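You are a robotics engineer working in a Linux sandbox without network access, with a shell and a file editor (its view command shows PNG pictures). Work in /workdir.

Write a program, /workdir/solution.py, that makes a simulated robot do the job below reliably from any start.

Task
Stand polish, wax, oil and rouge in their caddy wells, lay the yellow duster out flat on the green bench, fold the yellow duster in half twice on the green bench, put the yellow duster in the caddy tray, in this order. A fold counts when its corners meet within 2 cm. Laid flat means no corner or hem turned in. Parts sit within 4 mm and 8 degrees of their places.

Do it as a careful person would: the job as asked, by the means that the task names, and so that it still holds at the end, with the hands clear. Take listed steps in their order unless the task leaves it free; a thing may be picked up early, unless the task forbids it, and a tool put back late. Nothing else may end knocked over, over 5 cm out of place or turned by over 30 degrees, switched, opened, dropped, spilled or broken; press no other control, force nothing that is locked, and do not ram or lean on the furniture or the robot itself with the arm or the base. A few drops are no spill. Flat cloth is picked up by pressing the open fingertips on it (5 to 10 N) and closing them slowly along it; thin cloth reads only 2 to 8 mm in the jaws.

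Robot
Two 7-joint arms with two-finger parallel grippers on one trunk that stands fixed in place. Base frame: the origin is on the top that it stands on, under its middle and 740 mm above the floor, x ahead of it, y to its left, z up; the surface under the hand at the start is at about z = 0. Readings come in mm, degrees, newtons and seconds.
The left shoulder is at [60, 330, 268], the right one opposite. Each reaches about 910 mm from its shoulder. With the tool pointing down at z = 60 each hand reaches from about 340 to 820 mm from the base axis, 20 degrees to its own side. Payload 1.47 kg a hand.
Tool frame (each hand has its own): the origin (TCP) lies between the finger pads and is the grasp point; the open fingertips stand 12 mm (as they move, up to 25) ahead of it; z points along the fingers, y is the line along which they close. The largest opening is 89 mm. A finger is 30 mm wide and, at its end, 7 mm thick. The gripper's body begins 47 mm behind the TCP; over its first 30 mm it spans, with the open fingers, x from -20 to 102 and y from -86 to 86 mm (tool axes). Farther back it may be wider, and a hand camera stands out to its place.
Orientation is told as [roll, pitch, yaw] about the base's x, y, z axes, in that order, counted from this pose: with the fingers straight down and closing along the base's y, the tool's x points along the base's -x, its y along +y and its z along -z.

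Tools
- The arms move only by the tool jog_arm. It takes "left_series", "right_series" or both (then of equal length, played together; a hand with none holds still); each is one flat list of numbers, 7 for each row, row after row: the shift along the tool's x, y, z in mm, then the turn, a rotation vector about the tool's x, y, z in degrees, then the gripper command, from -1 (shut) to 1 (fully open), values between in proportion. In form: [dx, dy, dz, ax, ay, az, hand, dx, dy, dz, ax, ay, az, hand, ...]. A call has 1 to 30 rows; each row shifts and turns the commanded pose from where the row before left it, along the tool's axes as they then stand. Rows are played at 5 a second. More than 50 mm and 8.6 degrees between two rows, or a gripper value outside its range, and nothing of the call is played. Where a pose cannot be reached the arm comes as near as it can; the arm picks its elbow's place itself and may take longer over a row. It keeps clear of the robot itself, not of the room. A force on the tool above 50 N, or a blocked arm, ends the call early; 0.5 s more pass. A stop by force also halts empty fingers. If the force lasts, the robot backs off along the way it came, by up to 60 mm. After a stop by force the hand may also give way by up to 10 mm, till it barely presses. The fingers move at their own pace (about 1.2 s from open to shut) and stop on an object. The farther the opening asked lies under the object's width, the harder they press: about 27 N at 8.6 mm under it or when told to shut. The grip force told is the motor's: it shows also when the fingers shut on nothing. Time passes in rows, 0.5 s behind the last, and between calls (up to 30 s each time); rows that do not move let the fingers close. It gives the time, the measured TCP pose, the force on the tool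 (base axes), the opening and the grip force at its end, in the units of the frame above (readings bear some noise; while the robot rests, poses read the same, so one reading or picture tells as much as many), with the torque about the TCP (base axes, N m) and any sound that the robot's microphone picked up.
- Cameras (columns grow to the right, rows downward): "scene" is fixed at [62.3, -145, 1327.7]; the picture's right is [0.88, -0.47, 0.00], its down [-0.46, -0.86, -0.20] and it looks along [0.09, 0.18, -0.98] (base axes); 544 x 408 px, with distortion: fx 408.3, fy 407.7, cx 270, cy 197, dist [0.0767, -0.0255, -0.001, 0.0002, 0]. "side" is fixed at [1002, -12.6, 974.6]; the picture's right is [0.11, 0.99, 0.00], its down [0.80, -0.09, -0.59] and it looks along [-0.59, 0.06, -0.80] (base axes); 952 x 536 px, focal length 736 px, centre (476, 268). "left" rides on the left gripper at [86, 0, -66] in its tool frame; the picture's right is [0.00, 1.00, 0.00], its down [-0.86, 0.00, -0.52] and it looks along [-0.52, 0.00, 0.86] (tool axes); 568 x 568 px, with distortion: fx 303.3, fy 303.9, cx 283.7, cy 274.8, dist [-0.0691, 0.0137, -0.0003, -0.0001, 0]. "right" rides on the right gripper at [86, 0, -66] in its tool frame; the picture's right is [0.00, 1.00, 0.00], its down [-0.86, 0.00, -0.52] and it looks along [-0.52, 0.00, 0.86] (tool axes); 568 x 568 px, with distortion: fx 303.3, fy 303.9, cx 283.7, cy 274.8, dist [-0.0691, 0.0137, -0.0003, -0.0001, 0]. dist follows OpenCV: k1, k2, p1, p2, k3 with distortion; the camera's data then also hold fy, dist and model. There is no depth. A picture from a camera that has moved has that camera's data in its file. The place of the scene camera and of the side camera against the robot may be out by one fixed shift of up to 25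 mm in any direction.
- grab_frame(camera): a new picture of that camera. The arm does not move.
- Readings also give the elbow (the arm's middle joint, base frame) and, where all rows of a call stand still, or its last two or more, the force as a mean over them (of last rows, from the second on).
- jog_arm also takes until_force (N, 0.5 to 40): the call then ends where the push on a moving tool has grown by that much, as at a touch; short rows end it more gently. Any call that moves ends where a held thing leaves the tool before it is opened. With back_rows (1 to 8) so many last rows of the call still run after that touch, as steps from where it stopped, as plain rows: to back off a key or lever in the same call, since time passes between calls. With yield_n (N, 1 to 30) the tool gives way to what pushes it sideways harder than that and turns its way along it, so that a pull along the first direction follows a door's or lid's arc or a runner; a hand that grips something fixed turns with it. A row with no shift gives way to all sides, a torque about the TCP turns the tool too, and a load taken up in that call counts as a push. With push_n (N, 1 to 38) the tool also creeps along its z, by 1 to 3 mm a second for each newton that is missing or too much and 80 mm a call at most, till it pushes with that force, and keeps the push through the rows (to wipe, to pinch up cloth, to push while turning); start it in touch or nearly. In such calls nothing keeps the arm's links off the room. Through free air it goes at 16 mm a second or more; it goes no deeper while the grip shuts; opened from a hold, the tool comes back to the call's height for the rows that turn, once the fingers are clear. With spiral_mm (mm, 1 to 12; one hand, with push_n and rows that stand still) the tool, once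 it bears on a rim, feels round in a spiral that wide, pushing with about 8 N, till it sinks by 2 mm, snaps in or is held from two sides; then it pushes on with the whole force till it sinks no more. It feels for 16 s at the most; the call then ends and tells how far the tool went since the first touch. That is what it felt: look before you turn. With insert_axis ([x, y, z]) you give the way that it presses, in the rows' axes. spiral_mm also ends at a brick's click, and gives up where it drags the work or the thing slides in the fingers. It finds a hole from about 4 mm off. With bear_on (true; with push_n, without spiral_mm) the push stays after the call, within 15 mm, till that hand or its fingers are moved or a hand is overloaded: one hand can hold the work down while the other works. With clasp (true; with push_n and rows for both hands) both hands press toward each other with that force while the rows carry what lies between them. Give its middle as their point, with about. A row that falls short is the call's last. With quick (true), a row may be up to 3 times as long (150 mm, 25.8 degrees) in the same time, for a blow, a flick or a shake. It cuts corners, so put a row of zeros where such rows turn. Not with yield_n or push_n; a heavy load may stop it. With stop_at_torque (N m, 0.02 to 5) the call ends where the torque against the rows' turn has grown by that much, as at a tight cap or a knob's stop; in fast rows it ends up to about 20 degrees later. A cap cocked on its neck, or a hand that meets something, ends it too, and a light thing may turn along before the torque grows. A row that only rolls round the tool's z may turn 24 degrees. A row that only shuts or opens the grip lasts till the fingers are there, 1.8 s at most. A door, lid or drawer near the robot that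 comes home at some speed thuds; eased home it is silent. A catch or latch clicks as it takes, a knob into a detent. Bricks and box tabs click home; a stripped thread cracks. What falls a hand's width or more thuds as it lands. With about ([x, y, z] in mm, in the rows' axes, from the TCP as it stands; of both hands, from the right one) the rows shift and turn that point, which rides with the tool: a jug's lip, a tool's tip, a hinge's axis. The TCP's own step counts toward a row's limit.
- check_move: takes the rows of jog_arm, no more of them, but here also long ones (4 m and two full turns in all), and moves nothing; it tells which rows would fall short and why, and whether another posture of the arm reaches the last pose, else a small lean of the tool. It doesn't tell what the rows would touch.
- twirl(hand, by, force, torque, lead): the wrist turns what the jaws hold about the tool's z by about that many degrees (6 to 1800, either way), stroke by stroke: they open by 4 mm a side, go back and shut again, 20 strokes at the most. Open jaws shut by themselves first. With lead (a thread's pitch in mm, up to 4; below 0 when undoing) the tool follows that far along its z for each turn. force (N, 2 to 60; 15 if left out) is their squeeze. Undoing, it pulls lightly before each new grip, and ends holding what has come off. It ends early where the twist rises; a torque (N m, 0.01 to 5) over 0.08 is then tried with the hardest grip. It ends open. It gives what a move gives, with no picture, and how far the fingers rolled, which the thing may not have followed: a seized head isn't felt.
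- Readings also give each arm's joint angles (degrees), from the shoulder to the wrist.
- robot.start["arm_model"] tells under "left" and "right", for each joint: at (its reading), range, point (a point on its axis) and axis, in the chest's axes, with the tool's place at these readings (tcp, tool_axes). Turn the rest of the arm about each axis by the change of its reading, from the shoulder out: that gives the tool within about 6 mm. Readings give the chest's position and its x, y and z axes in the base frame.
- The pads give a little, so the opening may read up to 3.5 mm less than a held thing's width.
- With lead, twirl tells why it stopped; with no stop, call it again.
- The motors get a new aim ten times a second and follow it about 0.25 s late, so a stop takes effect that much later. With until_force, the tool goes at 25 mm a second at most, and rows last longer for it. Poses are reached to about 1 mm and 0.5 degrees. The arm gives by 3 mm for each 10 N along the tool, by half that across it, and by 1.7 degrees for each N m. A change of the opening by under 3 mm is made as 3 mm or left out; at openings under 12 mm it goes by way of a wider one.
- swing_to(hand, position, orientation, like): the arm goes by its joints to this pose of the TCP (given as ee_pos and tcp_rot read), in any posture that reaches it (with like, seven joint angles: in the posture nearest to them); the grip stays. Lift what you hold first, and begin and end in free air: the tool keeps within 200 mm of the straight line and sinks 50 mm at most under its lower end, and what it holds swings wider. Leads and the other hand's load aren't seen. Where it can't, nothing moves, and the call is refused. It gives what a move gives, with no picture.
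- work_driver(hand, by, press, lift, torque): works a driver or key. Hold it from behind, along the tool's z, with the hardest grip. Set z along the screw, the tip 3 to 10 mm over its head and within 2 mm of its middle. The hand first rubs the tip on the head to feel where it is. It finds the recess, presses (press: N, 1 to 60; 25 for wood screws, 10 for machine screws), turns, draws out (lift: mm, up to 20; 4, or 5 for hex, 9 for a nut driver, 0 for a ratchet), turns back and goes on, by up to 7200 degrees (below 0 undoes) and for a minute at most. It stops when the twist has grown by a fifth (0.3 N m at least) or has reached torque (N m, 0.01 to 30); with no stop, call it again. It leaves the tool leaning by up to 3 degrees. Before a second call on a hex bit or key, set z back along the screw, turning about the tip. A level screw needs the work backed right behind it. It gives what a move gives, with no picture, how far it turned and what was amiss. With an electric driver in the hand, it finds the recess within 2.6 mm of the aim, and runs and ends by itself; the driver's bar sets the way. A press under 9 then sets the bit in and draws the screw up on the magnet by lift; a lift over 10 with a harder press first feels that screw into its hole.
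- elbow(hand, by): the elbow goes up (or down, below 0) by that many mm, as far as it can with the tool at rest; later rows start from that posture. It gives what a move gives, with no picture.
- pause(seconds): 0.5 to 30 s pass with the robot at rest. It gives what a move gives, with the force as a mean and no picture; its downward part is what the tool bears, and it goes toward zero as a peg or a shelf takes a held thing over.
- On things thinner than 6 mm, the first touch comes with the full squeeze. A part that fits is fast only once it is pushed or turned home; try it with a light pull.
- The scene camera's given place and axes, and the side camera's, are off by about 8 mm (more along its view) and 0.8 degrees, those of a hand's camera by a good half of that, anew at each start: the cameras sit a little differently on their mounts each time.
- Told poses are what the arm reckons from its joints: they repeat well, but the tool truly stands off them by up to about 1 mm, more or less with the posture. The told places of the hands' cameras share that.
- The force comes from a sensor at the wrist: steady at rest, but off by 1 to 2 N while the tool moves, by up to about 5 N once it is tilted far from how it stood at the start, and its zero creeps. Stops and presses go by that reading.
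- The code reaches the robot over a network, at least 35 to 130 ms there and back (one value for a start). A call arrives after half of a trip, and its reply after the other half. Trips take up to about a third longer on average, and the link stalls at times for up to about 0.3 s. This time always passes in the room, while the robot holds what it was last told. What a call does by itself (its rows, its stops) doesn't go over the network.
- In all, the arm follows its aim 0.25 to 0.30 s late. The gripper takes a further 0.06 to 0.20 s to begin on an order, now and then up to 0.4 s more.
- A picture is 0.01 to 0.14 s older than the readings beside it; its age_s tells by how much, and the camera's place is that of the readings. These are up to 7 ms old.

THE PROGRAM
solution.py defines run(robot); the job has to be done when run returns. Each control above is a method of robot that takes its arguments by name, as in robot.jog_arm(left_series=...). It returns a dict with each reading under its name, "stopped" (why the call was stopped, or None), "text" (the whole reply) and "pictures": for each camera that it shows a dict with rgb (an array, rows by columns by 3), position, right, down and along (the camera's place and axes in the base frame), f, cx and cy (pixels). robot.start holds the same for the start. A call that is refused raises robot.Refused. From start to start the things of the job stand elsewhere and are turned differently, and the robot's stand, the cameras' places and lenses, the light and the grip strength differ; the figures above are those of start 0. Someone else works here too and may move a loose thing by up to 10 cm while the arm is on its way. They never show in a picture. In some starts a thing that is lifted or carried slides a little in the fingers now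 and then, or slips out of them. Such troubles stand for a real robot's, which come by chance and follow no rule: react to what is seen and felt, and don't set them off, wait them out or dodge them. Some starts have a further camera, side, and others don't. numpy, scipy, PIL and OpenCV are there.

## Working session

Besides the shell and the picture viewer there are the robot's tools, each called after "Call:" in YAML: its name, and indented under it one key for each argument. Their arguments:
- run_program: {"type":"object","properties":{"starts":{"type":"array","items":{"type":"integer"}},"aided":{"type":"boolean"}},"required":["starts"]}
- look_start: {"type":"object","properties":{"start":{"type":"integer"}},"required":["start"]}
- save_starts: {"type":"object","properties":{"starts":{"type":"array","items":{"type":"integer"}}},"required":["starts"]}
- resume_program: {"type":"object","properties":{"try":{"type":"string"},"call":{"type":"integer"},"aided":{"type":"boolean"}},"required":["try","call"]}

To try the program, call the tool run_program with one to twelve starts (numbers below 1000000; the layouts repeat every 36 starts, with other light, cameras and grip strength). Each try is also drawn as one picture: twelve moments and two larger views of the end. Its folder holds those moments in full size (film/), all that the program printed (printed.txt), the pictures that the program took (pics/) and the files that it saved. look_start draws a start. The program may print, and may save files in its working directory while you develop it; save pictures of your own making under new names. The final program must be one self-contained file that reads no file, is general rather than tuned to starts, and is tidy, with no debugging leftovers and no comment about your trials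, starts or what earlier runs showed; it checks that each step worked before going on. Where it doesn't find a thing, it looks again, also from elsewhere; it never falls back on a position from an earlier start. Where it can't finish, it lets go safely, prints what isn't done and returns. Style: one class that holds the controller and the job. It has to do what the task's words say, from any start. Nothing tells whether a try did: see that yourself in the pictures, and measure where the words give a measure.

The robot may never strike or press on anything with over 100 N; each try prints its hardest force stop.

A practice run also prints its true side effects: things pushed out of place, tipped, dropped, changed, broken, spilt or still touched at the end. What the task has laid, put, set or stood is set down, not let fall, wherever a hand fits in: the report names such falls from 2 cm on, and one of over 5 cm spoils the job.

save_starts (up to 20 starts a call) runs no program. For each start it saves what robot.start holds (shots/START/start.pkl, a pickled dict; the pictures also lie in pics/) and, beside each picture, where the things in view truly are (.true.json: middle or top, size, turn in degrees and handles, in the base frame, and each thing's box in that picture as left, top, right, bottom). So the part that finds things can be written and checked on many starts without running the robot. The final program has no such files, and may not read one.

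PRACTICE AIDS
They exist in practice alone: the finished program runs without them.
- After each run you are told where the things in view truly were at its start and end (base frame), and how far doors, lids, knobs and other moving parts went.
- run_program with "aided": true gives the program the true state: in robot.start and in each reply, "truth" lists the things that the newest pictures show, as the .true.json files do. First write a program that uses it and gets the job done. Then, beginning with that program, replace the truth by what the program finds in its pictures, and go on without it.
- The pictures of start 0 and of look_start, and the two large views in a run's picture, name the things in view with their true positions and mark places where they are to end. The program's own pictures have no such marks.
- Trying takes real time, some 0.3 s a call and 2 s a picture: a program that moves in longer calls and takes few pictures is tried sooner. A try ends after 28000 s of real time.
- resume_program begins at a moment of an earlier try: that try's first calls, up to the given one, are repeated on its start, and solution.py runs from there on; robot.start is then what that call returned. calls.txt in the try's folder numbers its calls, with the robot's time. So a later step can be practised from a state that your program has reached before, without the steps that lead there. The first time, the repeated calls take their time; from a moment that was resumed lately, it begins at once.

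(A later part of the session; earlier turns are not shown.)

Call:
run_program:
  starts: [72,73,74,75,76,77,78,79,80,81,86,94]
  aided: true

```text
start 72: the program ran to its end; ended at 764 s after 336 calls; force stops 0; side effects: none; picture: runs/054_start72/film.png
truly, at the start (base frame, mm): small oil bottle middle [512.0, 170.0, 53.0], turned 90.0 degrees; brass polish bottle middle [258.0, 191.0, 57.0], turned 72.0 degrees; wax tin middle [365.0, 142.0, 34.0], turned -80.0 degrees; red rouge bar middle [310.0, 186.0, 44.0], turned 95.0 degrees; yellow duster middle [315.0, -111.0, 21.0], its own corners [[371.0, -63.0, 1.0], [417.0, -174.0, 5.0], [308.0, -81.0, 41.0], [298.0, -28.0, 12.0]], 22% lying open; green bench top [200.0, 195.0, 0.0], turned -90.0 degrees; caddy tray top [429.0, 351.0, 14.0], turned 90.0 degrees; polishing board middle [400.0, 295.0, 5.0], turned 90.0 degrees; oak polishing caddy middle [400.0, 351.0, 25.0], turned 90.0 degrees
truly, at the end (base frame, mm): small oil bottle middle [292.0, 379.0, 58.0], turned -145.0 degrees; brass polish bottle middle [291.0, 265.0, 62.0], turned 163.0 degrees; wax tin middle [291.0, 328.0, 39.0], turned 3.0 degrees; red rouge bar middle [292.0, 434.0, 49.0], turned -90.0 degrees; yellow duster middle [482.0, -105.0, 10.0], its own corners [[523.0, -142.0, 10.0], [459.0, -302.0, 8.0], [372.0, -15.0, 1.0], [521.0, 87.0, 1.0]], 55% lying open; green bench top [200.0, 195.0, 0.0], turned -90.0 degrees; caddy tray top [430.0, 350.0, 14.0], turned 90.0 degrees; polishing board middle [400.0, 295.0, 5.0], turned 90.0 degrees; oak polishing caddy middle [401.0, 350.0, 25.0], turned 90.0 degrees

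start 73: the program ran to its end; ended at 740 s after 305 calls; force stops 0; side effects: none; picture: runs/054_start73/film.png
truly, at the start (base frame, mm): small oil bottle middle [512.0, 170.0, 53.0], turned 90.0 degrees; brass polish bottle middle [189.0, 266.0, 19.0], turned -92.0 degrees; wax tin middle [370.0, 122.0, 34.0], turned -56.0 degrees; red rouge bar middle [347.0, 201.0, 44.0], turned 137.0 degrees; yellow duster middle [358.0, -112.0, 20.0], its own corners [[397.0, -68.0, 1.0], [484.0, -137.0, 1.0], [281.0, -73.0, 38.0], [268.0, -52.0, 1.0]], 22% lying open; green bench top [200.0, 195.0, 0.0], turned -90.0 degrees; caddy tray top [429.0, 351.0, 14.0], turned 90.0 degrees; oak polishing caddy middle [400.0, 351.0, 25.0], turned 90.0 degrees; polishing board middle [400.0, 295.0, 5.0], turned 90.0 degrees
truly, at the end (base frame, mm): small oil bottle middle [290.0, 381.0, 58.0], turned -171.0 degrees; brass polish bottle middle [290.0, 266.0, 62.0], turned 122.0 degrees; wax tin middle [290.0, 328.0, 39.0], turned 87.0 degrees; red rouge bar middle [290.0, 434.0, 49.0], turned -90.0 degrees; yellow duster middle [444.0, -80.0, 3.0], its own corners [[556.0, -245.0, 7.0], [316.0, -236.0, 1.0], [286.0, 82.0, 1.0], [541.0, 84.0, 8.0]], 87% lying open; green bench top [200.0, 195.0, 0.0], turned -90.0 degrees; caddy tray top [428.0, 351.0, 14.0], turned 90.0 degrees; polishing board middle [400.0, 295.0, 5.0], turned 90.0 degrees; oak polishing caddy middle [399.0, 351.0, 25.0], turned 90.0 degrees

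start 74: the program ran to its end; ended at 757 s after 331 calls; force stops 0; side effects: none; picture: runs/054_start74/film.png
truly, at the start (base frame, mm): small oil bottle middle [512.0, 170.0, 53.0], turned 90.0 degrees; brass polish bottle middle [265.0, 141.0, 57.0], turned -102.0 degrees; wax tin middle [391.0, 175.0, 34.0], turned 163.0 degrees; red rouge bar middle [255.0, 199.0, 44.0], turned -48.0 degrees; yellow duster middle [359.0, -45.0, 24.0], its own corners [[392.0, 4.0, 1.0], [470.0, -76.0, 1.0], [328.0, -20.0, 64.0], [330.0, 35.0, 1.0]], 21% lying open; green bench top [200.0, 195.0, 0.0], turned -90.0 degrees; caddy tray top [429.0, 351.0, 14.0], turned 90.0 degrees; oak polishing caddy middle [400.0, 351.0, 25.0], turned 90.0 degrees; polishing board middle [400.0, 295.0, 5.0], turned 90.0 degrees
truly, at the end (base frame, mm): small oil bottle middle [291.0, 381.0, 58.0], turned -180.0 degrees; brass polish bottle middle [291.0, 266.0, 62.0], turned 55.0 degrees; wax tin middle [291.0, 328.0, 39.0], turned -35.0 degrees; red rouge bar middle [291.0, 436.0, 49.0], turned 90.0 degrees; yellow duster middle [451.0, -76.0, 7.0], its own corners [[547.0, -220.0, 35.0], [529.0, 59.0, 12.0], [315.0, 77.0, 11.0], [370.0, -216.0, 14.0]], 60% lying open; green bench top [200.0, 195.0, 0.0], turned -90.0 degrees; caddy tray top [429.0, 351.0, 14.0], turned 90.0 degrees; polishing board middle [400.0, 295.0, 5.0], turned 90.0 degrees; oak polishing caddy middle [400.0, 351.0, 25.0], turned 90.0 degrees

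start 75: the program ran to its end; ended at 810 s after 353 calls; force stops 0; side effects: none; picture: runs/054_start75/film.png
truly, at the start (base frame, mm): small oil bottle middle [512.0, 170.0, 53.0], turned 90.0 degrees; brass polish bottle middle [352.0, 49.0, 19.0], turned 4.0 degrees; wax tin middle [424.0, 106.0, 31.0], turned 97.0 degrees; red rouge bar middle [411.0, 173.0, 44.0], turned 69.0 degrees; yellow duster middle [410.0, -100.0, 23.0], its own corners [[452.0, -49.0, 1.0], [522.0, -132.0, 1.0], [368.0, -64.0, 40.0], [334.0, 2.0, 9.0]], 21% lying open; green bench top [200.0, 195.0, 0.0], turned -90.0 degrees; caddy tray top [429.0, 351.0, 14.0], turned 90.0 degrees; polishing board middle [400.0, 295.0, 5.0], turned 90.0 degrees; oak polishing caddy middle [400.0, 351.0, 25.0], turned 90.0 degrees
truly, at the end (base frame, mm): small oil bottle middle [289.0, 377.0, 58.0], turned 73.0 degrees; brass polish bottle middle [287.0, 261.0, 62.0], turned 60.0 degrees; wax tin middle [287.0, 325.0, 39.0], turned -124.0 degrees; red rouge bar middle [288.0, 431.0, 49.0], turned 90.0 degrees; yellow duster middle [444.0, -60.0, 5.0], its own corners [[272.0, -187.0, 1.0], [335.0, 119.0, 2.0], [544.0, 91.0, 4.0], [510.0, -242.0, 2.0]], 72% lying open; green bench top [200.0, 195.0, 0.0], turned -90.0 degrees; caddy tray top [426.0, 346.0, 14.0], turned 90.0 degrees; polishing board middle [400.0, 295.0, 5.0], turned 90.0 degrees; oak polishing caddy middle [397.0, 346.0, 25.0], turned 90.0 degrees

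start 76: the program ran to its end; ended at 793 s after 326 calls; force stops 0; side effects: none; picture: runs/054_start76/film.png
truly, at the start (base frame, mm): small oil bottle middle [512.0, 120.0, 53.0], turned 90.0 degrees; brass polish bottle middle [266.0, 94.0, 57.0], turned 83.0 degrees; wax tin middle [366.0, 134.0, 34.0], turned -148.0 degrees; red rouge bar middle [479.0, 12.0, 18.0], turned -76.0 degrees; yellow duster middle [411.0, -175.0, 19.0], its own corners [[450.0, -113.0, 1.0], [518.0, -209.0, 3.0], [378.0, -132.0, 42.0], [318.0, -91.0, 1.0]], 22% lying open; green bench top [200.0, 145.0, 0.0], turned -90.0 degrees; caddy tray top [429.0, 301.0, 14.0], turned 90.0 degrees; polishing board middle [400.0, 245.0, 5.0], turned 90.0 degrees; oak polishing caddy middle [400.0, 301.0, 25.0], turned 90.0 degrees
truly, at the end (base frame, mm): small oil bottle middle [291.0, 331.0, 58.0], turned -144.0 degrees; brass polish bottle middle [291.0, 215.0, 62.0], turned -146.0 degrees; wax tin middle [291.0, 279.0, 39.0], turned 36.0 degrees; red rouge bar middle [291.0, 385.0, 49.0], turned 90.0 degrees; yellow duster middle [473.0, -109.0, 4.0], its own corners [[505.0, -288.0, 1.0], [544.0, 19.0, 2.0], [391.0, 68.0, 1.0], [371.0, -250.0, 1.0]], 65% lying open; green bench top [200.0, 145.0, 0.0], turned -90.0 degrees; caddy tray top [429.0, 301.0, 14.0], turned 90.0 degrees; polishing board middle [400.0, 245.0, 5.0], turned 90.0 degrees; oak polishing caddy middle [400.0, 301.0, 25.0], turned 90.0 degrees

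start 77: the program ran to its end; ended at 851 s after 386 calls; force stops 0; side effects: none; picture: runs/054_start77/film.png
truly, at the start (base frame, mm): small oil bottle middle [512.0, 120.0, 53.0], turned 90.0 degrees; brass polish bottle middle [262.0, 148.0, 57.0], turned -36.0 degrees; wax tin middle [363.0, 139.0, 34.0], turned -15.0 degrees; red rouge bar middle [456.0, 94.0, 44.0], turned -45.0 degrees; yellow duster middle [333.0, -62.0, 22.0], its own corners [[355.0, -3.0, 1.0], [451.0, -48.0, 1.0], [312.0, -40.0, 55.0], [294.0, -10.0, 5.0]], 21% lying open; green bench top [200.0, 145.0, 0.0], turned -90.0 degrees; caddy tray top [429.0, 301.0, 14.0], turned 90.0 degrees; oak polishing caddy middle [400.0, 301.0, 25.0], turned 90.0 degrees; polishing board middle [400.0, 245.0, 5.0], turned 90.0 degrees
truly, at the end (base frame, mm): small oil bottle middle [291.0, 331.0, 58.0], turned -178.0 degrees; brass polish bottle middle [291.0, 216.0, 62.0], turned 146.0 degrees; wax tin middle [292.0, 279.0, 39.0], turned 165.0 degrees; red rouge bar middle [291.0, 385.0, 49.0], turned 90.0 degrees; yellow duster middle [381.0, -36.0, 5.0], its own corners [[296.0, 36.0, 1.0], [320.0, 29.0, 29.0], [302.0, 44.0, 20.0], [321.0, 16.0, 3.0]], 27% lying open; green bench top [200.0, 145.0, 0.0], turned -90.0 degrees; caddy tray top [429.0, 301.0, 14.0], turned 90.0 degrees; polishing board middle [400.0, 245.0, 5.0], turned 90.0 degrees; oak polishing caddy middle [400.0, 301.0, 25.0], turned 90.0 degrees

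start 78: the program ran to its end; ended at 757 s after 326 calls; force stops 0; side effects: none; picture: runs/054_start78/film.png
truly, at the start (base frame, mm): small oil bottle middle [512.0, 170.0, 53.0], turned 90.0 degrees; brass polish bottle middle [381.0, 195.0, 57.0], turned -48.0 degrees; wax tin middle [366.0, 106.0, 31.0], turned -33.0 degrees; red rouge bar middle [472.0, 208.0, 44.0], turned 90.0 degrees; yellow duster middle [413.0, -51.0, 23.0], its own corners [[448.0, -5.0, 1.0], [516.0, -84.0, 2.0], [371.0, -19.0, 51.0], [370.0, 32.0, 1.0]], 20% lying open; green bench top [200.0, 195.0, 0.0], turned -90.0 degrees; caddy tray top [429.0, 351.0, 14.0], turned 90.0 degrees; oak polishing caddy middle [400.0, 351.0, 25.0], turned 90.0 degrees; polishing board middle [400.0, 295.0, 5.0], turned 90.0 degrees
truly, at the end (base frame, mm): small oil bottle middle [292.0, 379.0, 58.0], turned -147.0 degrees; brass polish bottle middle [291.0, 266.0, 62.0], turned 104.0 degrees; wax tin middle [291.0, 329.0, 39.0], turned 80.0 degrees; red rouge bar middle [291.0, 435.0, 49.0], turned -90.0 degrees; yellow duster middle [470.0, -66.0, 9.0], its own corners [[386.0, 85.0, 3.0], [379.0, -212.0, 1.0], [518.0, -218.0, 3.0], [484.0, 44.0, 40.0]], 49% lying open; green bench top [200.0, 195.0, 0.0], turned -90.0 degrees; caddy tray top [429.0, 351.0, 14.0], turned 90.0 degrees; polishing board middle [400.0, 295.0, 5.0], turned 90.0 degrees; oak polishing caddy middle [400.0, 351.0, 25.0], turned 90.0 degrees

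start 79: the program ran to its end; ended at 820 s after 354 calls; force stops 0; side effects: none; picture: runs/054_start79/film.png
truly, at the start (base frame, mm): small oil bottle middle [512.0, 170.0, 53.0], turned 90.0 degrees; brass polish bottle middle [188.0, 167.0, 19.0], turned 90.0 degrees; wax tin middle [393.0, 150.0, 34.0], turned -91.0 degrees; red rouge bar middle [557.0, 70.0, 12.0], turned 16.0 degrees; yellow duster middle [321.0, -2.0, 22.0], its own corners [[361.0, 69.0, 1.0], [436.0, -28.0, 1.0], [321.0, 25.0, 50.0], [280.0, 83.0, 1.0]], 22% lying open; green bench top [200.0, 195.0, 0.0], turned -90.0 degrees; caddy tray top [429.0, 351.0, 14.0], turned 90.0 degrees; oak polishing caddy middle [400.0, 351.0, 25.0], turned 90.0 degrees; polishing board middle [400.0, 295.0, 5.0], turned 90.0 degrees
truly, at the end (base frame, mm): small oil bottle middle [292.0, 379.0, 58.0], turned 171.0 degrees; brass polish bottle middle [291.0, 266.0, 62.0], turned -122.0 degrees; wax tin middle [292.0, 328.0, 39.0], turned 59.0 degrees; red rouge bar middle [291.0, 434.0, 49.0], turned 90.0 degrees; yellow duster middle [494.0, -80.0, -7.0], its own corners [[338.0, -249.0, 1.0], [334.0, 84.0, 1.0], [608.0, 86.0, -65.0], [621.0, -232.0, -60.0]], 82% lying open; green bench top [200.0, 195.0, 0.0], turned -90.0 degrees; caddy tray top [429.0, 350.0, 14.0], turned 90.0 degrees; polishing board middle [400.0, 295.0, 5.0], turned 90.0 degrees; oak polishing caddy middle [400.0, 350.0, 25.0], turned 90.0 degrees

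start 80: the program ran to its end; ended at 784 s after 342 calls; force stops 0; side effects: none; picture: runs/054_start80/film.png
truly, at the start (base frame, mm): small oil bottle middle [512.0, 170.0, 53.0], turned 90.0 degrees; brass polish bottle middle [288.0, 170.0, 57.0], turned 90.0 degrees; wax tin middle [409.0, 178.0, 34.0], turned 162.0 degrees; red rouge bar middle [294.0, 67.0, 12.0], turned -16.0 degrees; yellow duster middle [372.0, -47.0, 23.0], its own corners [[414.0, 4.0, 1.0], [486.0, -80.0, 7.0], [365.0, -20.0, 62.0], [275.0, 13.0, 4.0]], 23% lying open; green bench top [200.0, 195.0, 0.0], turned -90.0 degrees; caddy tray top [429.0, 351.0, 14.0], turned 90.0 degrees; oak polishing caddy middle [400.0, 351.0, 25.0], turned 90.0 degrees; polishing board middle [400.0, 295.0, 5.0], turned 90.0 degrees
truly, at the end (base frame, mm): small oil bottle middle [292.0, 380.0, 58.0], turned -146.0 degrees; brass polish bottle middle [292.0, 265.0, 62.0], turned -92.0 degrees; wax tin middle [293.0, 328.0, 39.0], turned 20.0 degrees; red rouge bar middle [293.0, 434.0, 49.0], turned 90.0 degrees; yellow duster middle [475.0, -75.0, 3.0], its own corners [[570.0, -248.0, 6.0], [327.0, -214.0, 10.0], [326.0, 103.0, 1.0], [547.0, 68.0, 6.0]], 82% lying open; green bench top [200.0, 195.0, 0.0], turned -90.0 degrees; caddy tray top [430.0, 350.0, 14.0], turned 90.0 degrees; polishing board middle [400.0, 295.0, 5.0], turned 90.0 degrees; oak polishing caddy middle [401.0, 350.0, 25.0], turned 90.0 degrees

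start 81: the program ran to its end; ended at 856 s after 370 calls; force stops 0; side effects: none; picture: runs/054_start81/film.png
truly, at the start (base frame, mm): small oil bottle middle [512.0, 170.0, 53.0], turned 90.0 degrees; brass polish bottle middle [312.0, 166.0, 57.0], turned 8.0 degrees; wax tin middle [378.0, 155.0, 34.0], turned -71.0 degrees; red rouge bar middle [471.0, 59.0, 18.0], turned -5.0 degrees; yellow duster middle [329.0, -42.0, 20.0], its own corners [[359.0, 6.0, 1.0], [437.0, -60.0, 3.0], [260.0, -39.0, 41.0], [250.0, 32.0, 1.0]], 20% lying open; green bench top [200.0, 195.0, 0.0], turned -90.0 degrees; caddy tray top [429.0, 351.0, 14.0], turned 90.0 degrees; polishing board middle [400.0, 295.0, 5.0], turned 90.0 degrees; oak polishing caddy middle [400.0, 351.0, 25.0], turned 90.0 degrees
truly, at the end (base frame, mm): small oil bottle middle [291.0, 380.0, 58.0], turned -129.0 degrees; brass polish bottle middle [291.0, 265.0, 62.0], turned 126.0 degrees; wax tin middle [291.0, 328.0, 39.0], turned -59.0 degrees; red rouge bar middle [290.0, 435.0, 49.0], turned -90.0 degrees; yellow duster middle [510.0, -95.0, -10.0], its own corners [[359.0, -271.0, 1.0], [645.0, -231.0, -55.0], [621.0, 74.0, -78.0], [352.0, 66.0, 4.0]], 79% lying open; green bench top [200.0, 195.0, 0.0], turned -90.0 degrees; caddy tray top [429.0, 351.0, 14.0], turned 90.0 degrees; polishing board middle [400.0, 295.0, 5.0], turned 90.0 degrees; oak polishing caddy middle [400.0, 351.0, 25.0], turned 90.0 degrees

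start 86: the program ran to its end; ended at 783 s after 339 calls; force stops 0; side effects: none; picture: runs/054_start86/film.png
truly, at the start (base frame, mm): small oil bottle middle [512.0, 120.0, 53.0], turned 90.0 degrees; brass polish bottle middle [358.0, 101.0, 57.0], turned -39.0 degrees; wax tin middle [450.0, 146.0, 34.0], turned -169.0 degrees; red rouge bar middle [497.0, 13.0, 12.0], turned 159.0 degrees; yellow duster middle [313.0, -73.0, 21.0], its own corners [[345.0, -22.0, 1.0], [430.0, -95.0, 1.0], [306.0, -44.0, 44.0], [211.0, 33.0, 6.0]], 23% lying open; green bench top [200.0, 145.0, 0.0], turned -90.0 degrees; caddy tray top [429.0, 301.0, 14.0], turned 90.0 degrees; oak polishing caddy middle [400.0, 301.0, 25.0], turned 90.0 degrees; polishing board middle [400.0, 245.0, 5.0], turned 90.0 degrees
truly, at the end (base frame, mm): small oil bottle middle [292.0, 331.0, 58.0], turned -172.0 degrees; brass polish bottle middle [291.0, 216.0, 62.0], turned 109.0 degrees; wax tin middle [292.0, 279.0, 39.0], turned 179.0 degrees; red rouge bar middle [291.0, 385.0, 49.0], turned -90.0 degrees; yellow duster middle [515.0, -88.0, 10.0], its own corners [[522.0, -232.0, 45.0], [575.0, 45.0, 48.0], [505.0, 12.0, 35.0], [536.0, -244.0, 20.0]], 33% lying open; green bench top [200.0, 145.0, 0.0], turned -90.0 degrees; caddy tray top [429.0, 301.0, 14.0], turned 90.0 degrees; polishing board middle [400.0, 245.0, 5.0], turned 90.0 degrees; oak polishing caddy middle [400.0, 301.0, 25.0], turned 90.0 degrees

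start 94: the program ran to its end; ended at 701 s after 285 calls; force stops 0; side effects: none; picture: runs/054_start94/film.png
truly, at the start (base frame, mm): small oil bottle middle [512.0, 120.0, 53.0], turned 90.0 degrees; brass polish bottle middle [269.0, 93.0, 57.0], turned -72.0 degrees; wax tin middle [341.0, 138.0, 34.0], turned -32.0 degrees; red rouge bar middle [413.0, 143.0, 44.0], turned -114.0 degrees; yellow duster middle [302.0, -84.0, 17.0], its own corners [[338.0, -30.0, 1.0], [414.0, -111.0, 10.0], [273.0, -46.0, 33.0], [214.0, 10.0, 1.0]], 22% lying open; green bench top [200.0, 145.0, 0.0], turned -90.0 degrees; caddy tray top [429.0, 301.0, 14.0], turned 90.0 degrees; polishing board middle [400.0, 245.0, 5.0], turned 90.0 degrees; oak polishing caddy middle [400.0, 301.0, 25.0], turned 90.0 degrees
truly, at the end (base frame, mm): small oil bottle middle [289.0, 328.0, 58.0], turned -154.0 degrees; brass polish bottle middle [290.0, 214.0, 62.0], turned 27.0 degrees; wax tin middle [290.0, 276.0, 39.0], turned 105.0 degrees; red rouge bar middle [289.0, 383.0, 49.0], turned 91.0 degrees; yellow duster middle [503.0, -153.0, 13.0], its own corners [[469.0, -247.0, 22.0], [545.0, -243.0, 58.0], [529.0, 23.0, 1.0], [352.0, -187.0, 1.0]], 37% lying open; green bench top [200.0, 145.0, 0.0], turned -90.0 degrees; caddy tray top [428.0, 299.0, 14.0], turned 90.0 degrees; polishing board middle [400.0, 245.0, 5.0], turned 90.0 degrees; oak polishing caddy middle [399.0, 299.0, 25.0], turned 90.0 degrees
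```

```bash
cd /workdir; MAX=1700 python3 dev/seq.py 054
```

```text
== 72 bench@89/426r |91:l22 D p14 |104:l44 n96w52 p8/12 s277 |117:l54 NEARn94w44 p7/6 |128:t51 s195O |133:l63 NEARn103w52 p2/3 |144:t59 s211O |148:l79 |157:h86 LEFTn-1w52 p8/2 |168:t64 s209O |172:l75 |181:h92 LEFTn1w52 p2/3 |192:t56 s251O |196:l79 |204:h78 NEARn90w44 p7/3 |216:t73 s247O |221:l87 |229:h88 NEARn89w44 p2/2 |240:t74 s245O |245:l83 |254:h99[1,3,1,1] FLAT p3/3 |269:F1(4,4) [[0.0,2.5,6.7,7.3]b3.0w5.9rough3.0999999046325684 H(lift_off stopped in row 2 (left hand): the h) |280:t49 p2/2 
    F2[[50,70],12,[2,5],17] |296:F2(216) [[-21.0,1.5,3.8,19.0]b3.6w30.8rough22.299999237060547 H(the duster's corners do not meet) |300:l28 D p8 |312:l29 n93w52 p8/7 H(stopped in row 1 (left hand): the held thing) |325:l27 n61w44 p3/8 s310
== 73 bench@130/597r |132:l22 D p4 |145:l38 n101w44 p5/4 s235 |158:l56 f86w52 p6/8 s290 |171:l61 NEARn90w44 p7/2 |182:t55 s193O |186:l56 NEARn89w52 p4/8 |198:t49 s221O |203:l51 n98w52 p7/6 s241 |218:l52 n93w44 p8/2 s214 |231:l59 NEARn92w44 p3/7 |243:t51 s204O |248:l54 D p7 |261:l41 n106w52 p4/9 s277 |276:l45 n111w44 p7/12 s261 |290:l84 NEARn81w52 p2/2 |303:t73 s239O
== 74 bench@93/400r |96:l21 D p8 |110:l36 n50w52 p4/2 s248 |123:l74 NEARn89w52 p8/2 |135:t56 s212O |140:l65 |149:h72 NEARn81w44 p2/2 |161:t77 s239O |166:l81 |175:h100[1,1,3,1] FLAT p3/3 |189:F1(2,4) [[2.0,2.6,3.1,6.1]b3.6w5.3rough3.0 |200:t48 p3/12 
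    F2[[50,70],12,[2,5],17] |216:F2(35) [[0.4,0.9,1.3,8.4]b3.3w3.5rough12.600000381469727 p5 |247:ST(37) [[-6.4,-3.0,4.4,11.3]b4.7w11.0rough14.199999809265137 H(the duster's corners do not meet) |252:l27 |254:l27 D p2 |266:l25 n73w44 p12/11 s216 |279:l33 n66w44 p3/4 s179 |292:l26 f73w44 p8/8 s191 |305:l30 f102w44 p3/3 s371 |319:l46 f129w52 p8/4 s264
== 75 bench@124/617r |126:l21 D p8 |138:l44 n117w44 p7/8 s324 |152:l59 NEARn111w44 p8/2 |163:t74 s246O |168:l84 |178:h84 NEARn90w44 p2/2 |190:t74 s245O |195:l86 |205:h92 LEFTn0w52 p3/2 |216:t67 s209O |221:l65 |230:h89 LEFTn0w52 p4/11 |241:t57 s224O |245:l71 |254:h90 n91w44 p7/3 s303 |269:l81 NEARn88w44 p2/2 |281:t75 s241O |286:l84 |297:h100[1,1,1,1] FLAT p3/2 |312:F1(5,9) [[-3.0,-1.5,3.7,4.4]b3.2w11.4rough5.699999809265137 H(the duster's corners do not meet) |316:l50 NEARn91w52 p4/7 |327:t34 s236O |331:l37 f90w52 p8/4 s311 |343:l48 f93w52 p6/11 s312
== 76 bench@105/519r |107:l22 D p3 |120:l41 n74w44 p10/6 s285 |132:l55 n114w52 p9/7 s240 |145:l52 NEARn95w44 p4/4 |157:t47 s218O |162:l57 NEARn89w44 p8/4 |174:t50 s190O |179:l54 LEFTf-4w44 p10/7 |190:t46 s194O |194:l54 n57w44 p12/3 s234 |207:l49 D p5 |219:l33 n99w52 p8/8 s250 |231:l47 n147w52 p4/6 s241 |244:l56 n87w44 p6/3 s310 |259:l68 |269:h75 NEARn94w52 p3/2 |280:t65 s223O |285:l70 |296:h72 NEARn90w44 p8/2 |308:t60 s244O |313:l68 NEARn85w52 p3/3 |324:t58 s248O
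== 77 bench@90/389r |92:l21 D p9 |105:l31 n94w44 p3/3 s314 |118:l52 f89w44 p7/8 s297 |131:l62 |140:h77 NEARn95w52 p9/2 |152:t61 s236O |157:l73 NEARn101w44 p4/6 H(stopped in row 1 (right hand): the held thin) |172:l69 NEARn98w52 p8/8 |183:t63 s231O |188:l76 |198:h80 NEARn91w52 p3/2 |210:t61 s231O |215:l70 LEFTn0w44 p7/2 |226:t69 s267O |231:l69 |241:h84 LEFTn0w44 p7/9 |252:t55 s248O |257:l75 |266:h100[1,1,1,6] NEARn89w44 p7/2 |277:t73 s249O |282:l77 |292:h99[5,1,7,2] NEARn89w52 p2/2 |304:t75 s244O |309:l79 |319:h98[1,1,1,16] LEFTn0w52 p2/2 |330:t78 s240O |335:l77 |344:h100[4,3,6,1] FLAT p2/3 |358:F1(7,31) [[0.1,0.9,4.2,7.6]b7.0w4.4rough7.099999904632568 |368:t50 p3/3 
    F2[[50,70],12,[2,5],17] |384:F2(37) [[-1.5,2.8,5.8,15.1]b6.9w5.8rough13.699999809265137 H(the duster's corners do not meet)
== 78 bench@90/390r |92:l20 D p6 |104:l32 n95w44 p8/2 s309 |117:l47 n137w44 p2/12 s339 |130:l42 f92w44 p8/6 s284 |143:l47 |152:h45 n137w44 p6/8 s267 |164:l33 f105w52 p9/7 s360 |177:l49 f144w52 p7/4 s231 |191:l57 LEFTn6w52 p4/2 |202:t55 s250O |207:l66 |216:h70 f87w44 p7/8 s260 |228:l60 NEARn97w44 p10/2 |240:t58 s194O |245:l69 |255:h76 NEARn93w52 p4/2 |267:t62 s234O |271:l68 NEARn87w52 p4/3 |283:t51 s229O |288:l57 NEARn78w44 H(stopped in row 3 (left hand): the held thing) |300:l55 NEARn79w52 p0/6 H(l) |313:l46 NEARn76w44 p7/14 |324:t45 s205O
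== 79 bench@164/686r |166:l22 D p7 |180:l29 n50w44 p7/3 H(stopped in row 1 (left hand): the held thing) |193:l27 n44w52 p7/3 s263 |206:l33 f118w52 p6/6 s252 |218:l33 f100w44 p7/2 s285 |230:l31 f90w44 p9/11 s291 |242:l32 f101w44 p8/6 s312 |254:l38 f61w52 p9/7 s180 |267:l46 NEARn78w44 p2/2 |278:t69 s264O |282:l80 |292:h82 LEFTn-2w52 p3/7 |303:t62 s221O |307:l63 |316:h83 |325:h84 LEFTn7w44 p3/7 |336:t56 s249O |340:l70 NEARn96w44 p7/7 |352:t74 s252O
== 80 bench@142/621r |144:l23 D p4 |157:l28 n86w44 p10/8 s256 |172:l38 |180:h40 n94w52 p5/3 s230 |192:l42 n61w44 p4/2 s199 |205:l71 n94w52 p4/3 s233 |220:l57 NEARn82w52 p8/2 |232:t45 s187O |237:l49 NEARn67w52 p2/2 |248:t58 s225O |252:l61 NEARn86w44 p7/2 |263:t55 s198O |267:l61 |275:h69 n83w44 p5/2 s232 |290:l59 D p3 |303:l32 n111w44 p2/8 s280 |317:l48 n113w44 p2/7 s244 |329:l71 NEARn94w44 p2/3 |340:t70 s246O
== 81 bench@139/592r |141:l20 D p6 |154:l27 n93w44 p8/2 s283 |166:l66 |174:h75 |182:h72 NEARn86w44 p3/2 |194:t65 s238O |199:l76 |207:h81 NEARn87w44 p2/2 |219:t62 s239O |224:l76 LEFTn4w44 p7/2 |234:t70 s234O |239:l70 |247:h94 f89w44 p8/3 s282 |259:l90 NEARn94w52 p2/2 |271:t72 s240O |276:l88 |285:h91 LEFTn0w44 p3/3 |296:t67 s210O |300:l67 |309:h91 LEFTn0w52 p4/6 |320:t59 s253O |324:l73 |332:h73 NEARn90w52 p3/2 |344:t73 s241O |349:l83 |357:h100[1,5,1,2] LEFTn0w52 p3/3 |368:t61 s243O
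== 86 bench@105/501r |107:l23 D p8 |119:l27 n112w44 p4/8 s304 |131:l46 n116w52 p3/8 s293 |144:l72 NEARn93w52 p2/2 |155:t72 s211O |160:l82 |171:h100[1,1,3,4] FLAT p8/8 H(stopped in row 1 (left hand): the held thing) |183:l91 NEARn90w52 p2/2 |194:t75 s245O |199:l82 |209:h100[1,5,1,1] FLAT p3/2 |223:F1(2,3) [[0.3,1.5,6.5,6.8]b3.4w4.5rough3.4000000953674316 H(lift_off stopped in row 2 (right hand): the ) |234:t48 p3/3 
    F2[[50,70],12,[2,5],17] |250:F2(9) [[-0.8,-0.1,1.1,7.7]b3.8w3.1rough3.799999952316284 p4 |282:ST(29) [[-12.5,-0.8,-0.3,5.1]b4.0w6.3rough8.199999809265137 H(the duster's corners do not meet) |287:l25 |289:l25 D p8 |302:l23 n101w52 p3/8 s173 |316:l33 f130w52 p12/4 s276 |329:l34 f90w44 p6/8 s297
== 94 bench@90/415r |92:l22 n60w44 p4/3 s173 |105:l32 f143w52 p2/4 s271 |118:l34 f134w52 p2/4 s280 |131:l25 f54w52 p11/8 s190 |143:l56 n72w44 p4/4 s217 |156:l61 NEARn97w44 p3/3 |166:t66 s226O |171:l70 |181:h72 NEARn89w52 p2/4 |193:t58 s246O |198:l66 NEARn90w44 p6/9 |209:t61 s256O |214:l64 NEARn89w44 p9/2 |226:t62 s248O |231:l68 NEARn89w52 p7/8 |242:t63 s252O |246:l66 NEARn89w52 p8/2 |257:t62 s253O |261:l67 D p3 |274:l29 n84w52 p4/7 s245
```

```bash
cd /workdir; for s in 75 81 94 77; do echo == $s; grep -E "stretched|TRUE (trail|look|hauled)" runs/054_start$s/log.txt | cut -c1-200 | sed -e 's/TRUE //' | sed -n 6,34p; done | cut -c1-170
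```

```text
== 75
[164 396s 1079r] stretched 246.7 over True [2.4, 2.4] length 141.0 seen 303.0 end -12.0
[168 404s 1096r] look [[329, -244, 1], [328, 83, 7], [595, 84, 2], [583, -243, 3]] 19.0 84.0 max 422.3
[178 421s 1134r] hauled [[254, -242, 1], [255, 87, 5], [524, 85, 2], [508, -244, 3]] 18.0 84.0 max 424.1
[190 447s 1240r] trail [[511, -252, 3], [508, 82, 5], [283, 80, 1], [285, -248, 1]] 32.0 74.0 max 402.8
[191 448s 1249r] stretched 245.3 over True [2.4, 2.4] length 284.8 seen 303.0 end -12.0
[195 456s 1268r] look [[584, -249, 3], [575, 83, 6], [317, 72, 1], [332, -259, 1]] 18.0 86.0 max 419.6
[205 472s 1314r] hauled [[524, -254, 3], [523, 77, 12], [255, 80, 1], [256, -252, 1]] 12.0 92.0 max 428.9
[216 499s 1447r] trail [[293, 41, 1], [508, 29, 9], [508, -230, 5], [289, -224, 3]] 32.0 67.0 max 346.0
[217 501s 1455r] stretched 209.2 over True [2.7, 2.4] length 335.6 seen 285.0 end 20.0
[221 508s 1476r] look [[385, 38, 1], [614, 65, -99], [611, -225, -117], [387, -228, 3]] 8.0 65.0 max 384.4
[230 524s 1514r] hauled [[258, 36, 1], [582, 42, 1], [594, -228, 1], [259, -230, 3]] 19.0 89.0 max 427.3
[241 553s 1647r] trail [[521, -231, 22], [470, 51, 2], [331, 86, 1], [370, -228, 1]] 42.0 57.0 max 370.2
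[242 554s 1656r] stretched 224.9 over True [2.4, 3.2] length 297.9 seen 237.0 end -17.1
[245 561s 1678r] look [[631, -210, -126], [535, 42, 2], [364, 73, 1], [412, -257, 1]] 22.0 71.0 max 409.3
[254 575s 1717r] hauled [[592, -253, 1], [427, 13, 2], [255, 80, 1], [262, -253, 1]] 21.0 90.0 max 473.8
[265 607s 1841r] stretched 303.8 over False [2.4, 2.7] length None seen None end -80.0
[269 615s 1864r] look [[279, -250, 1], [286, 81, 1], [523, 83, 17], [523, -245, 3]] 27.0 81.0 max 413.1
[281 642s 1980r] trail [[509, -249, 3], [504, 82, 3], [281, 90, 1], [279, -242, 1]] 33.0 75.0 max 408.5
[282 643s 1987r] stretched 241.4 over True [2.4, 2.4] length 273.4 seen 306.0 end -9.0
[286 651s 2007r] look [[606, -248, -64], [609, 84, -66], [334, 92, 1], [331, -242, 1]] 6.0 84.0 max 440.2
[297 668s 2043r] hauled [[589, -251, 1], [591, 83, 1], [256, 89, 1], [253, -245, 1]] 6.0 100.0 max 475.9
[316 710s 2169r] look [[563, -246, 4], [557, 83, 4], [564, 90, 3], [568, -244, 4]] 27.0 50.0 max 336.0
[327 737s 2304r] trail [[450, -252, 1], [462, 82, 1], [443, 83, 1], [448, -250, 1]] 37.0 34.0 max 335.1
[328 738s 2311r] stretched 236.4 over True [3.2, 3.5] length 161.5 seen 163.0 end -80.0
[331 744s 2331r] look [[452, -252, 1], [463, 82, 1], [445, 84, 1], [450, -249, 1]] 31.0 37.0 max 336.1
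[340 774s 2505r] stretched 311.9 over False [2.4, 2.7] length None seen None end -80.0
[343 781s 2527r] look [[543, -247, 16], [316, -54, 1], [498, 82, 2], [534, -234, 6]] 25.0 48.0 max 332.4
[352 806s 2694r] stretched 312.5 over False [5.1, 9.7] length None seen None end -80.0
== 81
[182 408s 963r] hauled [[263, -222, 1], [510, -234, 8], [424, 77, 4], [288, 108, 7]] 27.0 72.0 max 407.7
[194 434s 1072r] trail [[511, -247, 4], [352, -214, 4], [369, 84, 1], [507, 58, 31]] 31.0 65.0 max 360.2
[195 435s 1078r] stretched 238.8 over True [2.6, 2.3] length 207.6 seen 279.0 end -36.0
[199 444s 1094r] look [[569, -247, 5], [352, -215, 1], [374, 89, 1], [545, 77, 15]] 30.0 76.0 max 388.5
[207 459s 1128r] hauled [[490, -252, 4], [256, -224, 1], [267, 102, 13], [458, 73, 14]] 25.0 81.0 max 418.5
[219 488s 1252r] trail [[373, -263, 1], [501, -233, 3], [509, 79, 20], [302, 61, 8]] 33.0 62.0 max 368.5
[220 489s 1258r] stretched 239.7 over True [2.3, 2.3] length 259.1 seen 272.0 end -43.0
[224 496s 1276r] look [[373, -268, 1], [529, -229, 2], [553, 82, 8], [301, 61, 7]] 24.0 76.0 max 393.6
[234 530s 1431r] trail [[278, -250, 1], [340, 8, 3], [510, 42, 7], [500, -235, 15]] 33.0 70.0 max 373.0
[235 532s 1438r] stretched 234.1 over True [2.3, 2.3] length 329.8 seen 321.0 end 14.8
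[239 539s 1457r] look [[365, -253, 1], [418, 9, 4], [604, 52, -86], [595, -235, -97]] 25.0 70.0 max 397.1
[247 556s 1496r] hauled [[254, -242, 1], [315, 18, 1], [591, 55, 1], [592, -241, 1]] 17.0 94.0 max 449.2
[256 588s 1663r] stretched 282.7 over False [3.6, 2.3] length None seen None end -80.0
[259 595s 1681r] look [[265, -271, 1], [254, 46, 1], [546, 54, 1], [553, -236, 1]] 18.0 90.0 max 429.6
[271 628s 1825r] trail [[512, -245, 3], [523, 77, 4], [294, 74, 17], [294, -239, 9]] 32.0 72.0 max 390.3
[272 629s 1832r] stretched 240.1 over True [2.3, 2.3] length 282.5 seen 297.0 end -18.0
[276 638s 1850r] look [[583, -245, 3], [593, 79, 3], [323, 83, 17], [317, -236, 10]] 18.0 88.0 max 418.9
[285 652s 1889r] hauled [[512, -256, 3], [522, 69, 3], [251, 71, 17], [247, -250, 4]] 18.0 91.0 max 421.2
[296 685s 2026r] trail [[313, 34, 2], [524, 49, 12], [498, -226, 17], [283, -229, 3]] 35.0 67.0 max 368.0
[297 687s 2034r] stretched 210.4 over True [3.3, 2.6] length 320.9 seen 315.0 end 5.9
[300 693s 2050r] look [[368, 39, 1], [615, 36, -78], [599, -225, -79], [358, -220, 3]] 13.0 67.0 max 371.7
[309 710s 2083r] hauled [[258, 34, 1], [590, 35, 11], [587, -229, 1], [255, -224, 5]] 15.0 91.0 max 423.5
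[320 743s 2219r] trail [[476, -244, 6], [519, 82, 19], [350, 51, 9], [331, -247, 3]] 35.0 59.0 max 379.3
[321 744s 2225r] stretched 253.8 over True [2.6, 2.3] length 291.3 seen 255.0 end -23.7
[324 751s 2239r] look [[533, -240, 5], [588, 75, 23], [360, 73, 21], [370, -248, 3]] 26.0 73.0 max 390.2
[332 765s 2274r] hauled [[424, -241, 3], [488, 71, 23], [258, 79, 18], [259, -246, 2]] 27.0 73.0 max 391.6
[344 795s 2408r] trail [[291, -255, 1], [327, 50, 6], [502, 64, 15], [507, -242, 17]] 29.0 73.0 max 382.7
[345 797s 2415r] stretched 241.8 over True [2.6, 2.3] length 236.6 seen 309.5 end -5.5
[349 805s 2436r] look [[336, -256, 1], [366, 47, 6], [592, 72, -59], [604, -246, -65]] 8.0 83.0 max 420.4
== 94
[127 304s 924r] stretched 280.4 over False [2.3, 4.0] length None seen None end -80.0
[131 312s 947r] look [[531, 42, 1], [526, -126, 27], [469, -191, 1], [415, -104, 2]] 61.0 25.0 max 241.1
[140 339s 1074r] stretched 190.6 over False [4.0, 2.0] length None seen None end -80.0
[143 346s 1088r] look [[521, -20, 13], [518, -151, 1], [277, -223, 1], [298, -18, 1]] 39.0 56.0 max 317.6
[153 383s 1261r] stretched 217.4 over False [4.0, 3.6] length None seen None end -80.0
[156 389s 1281r] look [[318, 32, 4], [359, -293, 1], [529, -250, 1], [541, 4, 26]] 33.0 61.0 max 352.2
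[166 414s 1401r] trail [[519, 40, 15], [513, -279, 2], [355, -284, 1], [353, 39, 1]] 43.0 66.0 max 363.4
[167 416s 1409r] stretched 226.2 over True [2.9, 2.9] length 203.5 seen 276.0 end -39.0
[171 424s 1425r] look [[551, 36, 6], [549, -287, 4], [389, -290, 1], [392, 36, 1]] 24.0 70.0 max 364.1
[181 439s 1465r] hauled [[450, 32, 6], [448, -293, 3], [286, -293, 1], [290, 33, 1]] 26.0 72.0 max 364.1
[193 471s 1610r] trail [[356, 28, 1], [390, -295, 2], [524, -272, 14], [481, 31, 4]] 32.0 58.0 max 344.1
[194 472s 1615r] stretched 246.4 over True [2.3, 3.6] length 230.8 seen 252.0 end -63.0
[198 479s 1633r] look [[356, 27, 1], [391, -297, 3], [563, -283, 8], [497, 29, 5]] 28.0 66.0 max 372.8
[209 510s 1782r] trail [[469, 47, 5], [493, -275, 3], [364, -272, 1], [380, 57, 1]] 31.0 61.0 max 350.7
[210 511s 1786r] stretched 256.1 over True [2.3, 2.3] length 208.3 seen 254.0 end -61.0
[214 519s 1804r] look [[482, 46, 14], [512, -275, 3], [383, -276, 1], [388, 52, 1]] 18.0 64.0 max 349.7
[226 549s 1953r] trail [[350, 37, 1], [357, -291, 4], [480, -289, 4], [478, 40, 4]] 30.0 62.0 max 352.4
[227 550s 1959r] stretched 248.7 over True [2.3, 2.3] length 207.9 seen 269.0 end -46.0
[231 559s 1975r] look [[349, 38, 1], [384, -290, 5], [511, -289, 5], [510, 38, 4]] 18.0 68.0 max 365.0
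[242 589s 2106r] trail [[479, 39, 9], [523, -279, 25], [361, -282, 1], [366, 50, 1]] 30.0 63.0 max 365.3
[243 590s 2112r] stretched 252.8 over True [2.0, 3.2] length 224.3 seen 261.0 end -54.0
[246 598s 2128r] look [[503, 37, 3], [564, -278, 10], [383, -283, 1], [392, 49, 1]] 27.0 66.0 max 369.6
[257 629s 2261r] trail [[361, 31, 1], [357, -292, 4], [479, -288, 7], [476, 38, 3]] 30.0 62.0 max 350.8
[258 630s 2267r] stretched 253.3 over True [2.0, 2.3] length 218.8 seen 273.0 end -42.0
[261 637s 2283r] look [[355, 36, 1], [388, -289, 4], [516, -288, 6], [513, 38, 3]] 20.0 67.0 max 361.8
[274 671s 2404r] look [[400, -185, 1], [367, -207, 31], [369, 29, 4], [459, -180, 1]] 49.0 29.0 max 237.5
[284 698s 2602r] stretched 245.2 over False [3.6, 3.6] length None seen None end -80.0
== 77
[131 304s 864r] look [[350, -280, 1], [482, -229, 14], [545, 79, 29], [393, 24, 1]] 31.0 62.0 max 409.5
[140 320s 903r] hauled [[257, -309, 2], [412, -245, 5], [473, 62, 10], [256, 0, 1]] 23.0 77.0 max 429.4
[152 352s 1035r] trail [[514, -294, 7], [360, -282, 3], [299, 38, 5], [521, 12, 21]] 33.0 61.0 max 395.5
[153 353s 1040r] stretched 236.7 over True [2.3, 2.3] length 222.4 seen 265.0 end -50.0
[157 360s 1059r] look [[541, -295, 1], [360, -284, 3], [299, 38, 5], [567, 13, 12]] 32.0 73.0 max 411.7
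[172 391s 1152r] look [[528, -294, 3], [354, -281, 1], [299, 27, 2], [551, 20, 7]] 30.0 69.0 max 394.3
[183 421s 1324r] trail [[275, -257, 1], [489, -262, 3], [507, 27, 1], [357, 3, 12]] 44.0 63.0 max 366.7
[184 422s 1331r] stretched 231.7 over True [3.1, 2.0] length 208.0 seen 286.0 end -29.0
[188 430s 1351r] look [[318, -279, 1], [546, -272, 3], [554, 21, 16], [376, 2, 8]] 29.0 76.0 max 382.0
[198 445s 1390r] hauled [[255, -287, 1], [489, -272, 5], [464, 35, 10], [282, 7, 4]] 31.0 80.0 max 384.0
[210 476s 1512r] trail [[510, -290, 3], [367, -230, 1], [295, 41, 1], [527, 18, 4]] 42.0 61.0 max 394.7
[211 477s 1517r] stretched 231.1 over True [2.3, 2.3] length 255.9 seen 271.5 end -43.5
[215 485s 1534r] look [[550, -293, 2], [377, -236, 1], [301, 37, 3], [557, 15, 5]] 36.0 70.0 max 413.4
[226 516s 1674r] trail [[269, 7, 1], [279, -294, 8], [513, -263, 5], [516, 1, 3]] 40.0 69.0 max 378.4
[227 518s 1682r] stretched 267.3 over True [2.0, 2.3] length 270.3 seen 341.0 end 20.0
[231 526s 1701r] look [[335, -62, 1], [366, -289, 8], [619, -248, -90], [615, 3, -34]] 11.0 69.0 max 386.0
[241 541s 1740r] hauled [[258, -55, 1], [259, -284, 9], [591, -282, 7], [562, -20, 5]] 9.0 84.0 max 403.1
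[252 574s 1915r] trail [[530, -286, 5], [346, -287, 1], [343, 35, 1], [520, 21, 13]] 35.0 55.0 max 371.5
[253 574s 1925r] stretched 248.3 over True [5.1, 4.3] length 280.7 seen 245.0 end -34.3
[257 582s 1950r] look [[607, -291, -90], [362, -287, 1], [370, 45, 1], [610, 12, -72]] 9.0 75.0 max 421.1
[266 597s 1982r] hauled [[589, -297, 1], [253, -294, 1], [259, 39, 1], [563, 11, 6]] 14.0 100.0 max 471.0
[277 627s 2092r] trail [[286, -303, 6], [506, -293, 6], [513, 30, 1], [317, 2, 7]] 30.0 73.0 max 403.0
[278 628s 2099r] stretched 249.0 over True [2.3, 2.3] length 328.9 seen 307.0 end 13.9
[282 635s 2115r] look [[355, -305, 8], [611, -298, -84], [615, 31, -78], [379, -1, 4]] 16.0 77.0 max 433.5
[292 651s 2147r] hauled [[256, -300, 5], [591, -295, 1], [587, 36, 7], [283, 8, 2]] 13.0 99.0 max 471.7
[304 682s 2269r] trail [[507, -294, 3], [273, -287, 1], [297, 45, 1], [528, 30, 4]] 30.0 75.0 max 406.8
[305 684s 2276r] stretched 244.4 over True [2.3, 2.3] length 328.5 seen 307.0 end 13.5
[309 692s 2295r] look [[610, -293, -82], [352, -296, 1], [354, 39, 1], [626, 16, -62]] 7.0 79.0 max 427.4
[319 708s 2332r] hauled [[589, -299, 1], [253, -299, 1], [256, 35, 1], [563, 7, 16]] 16.0 98.0 max 471.6
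```

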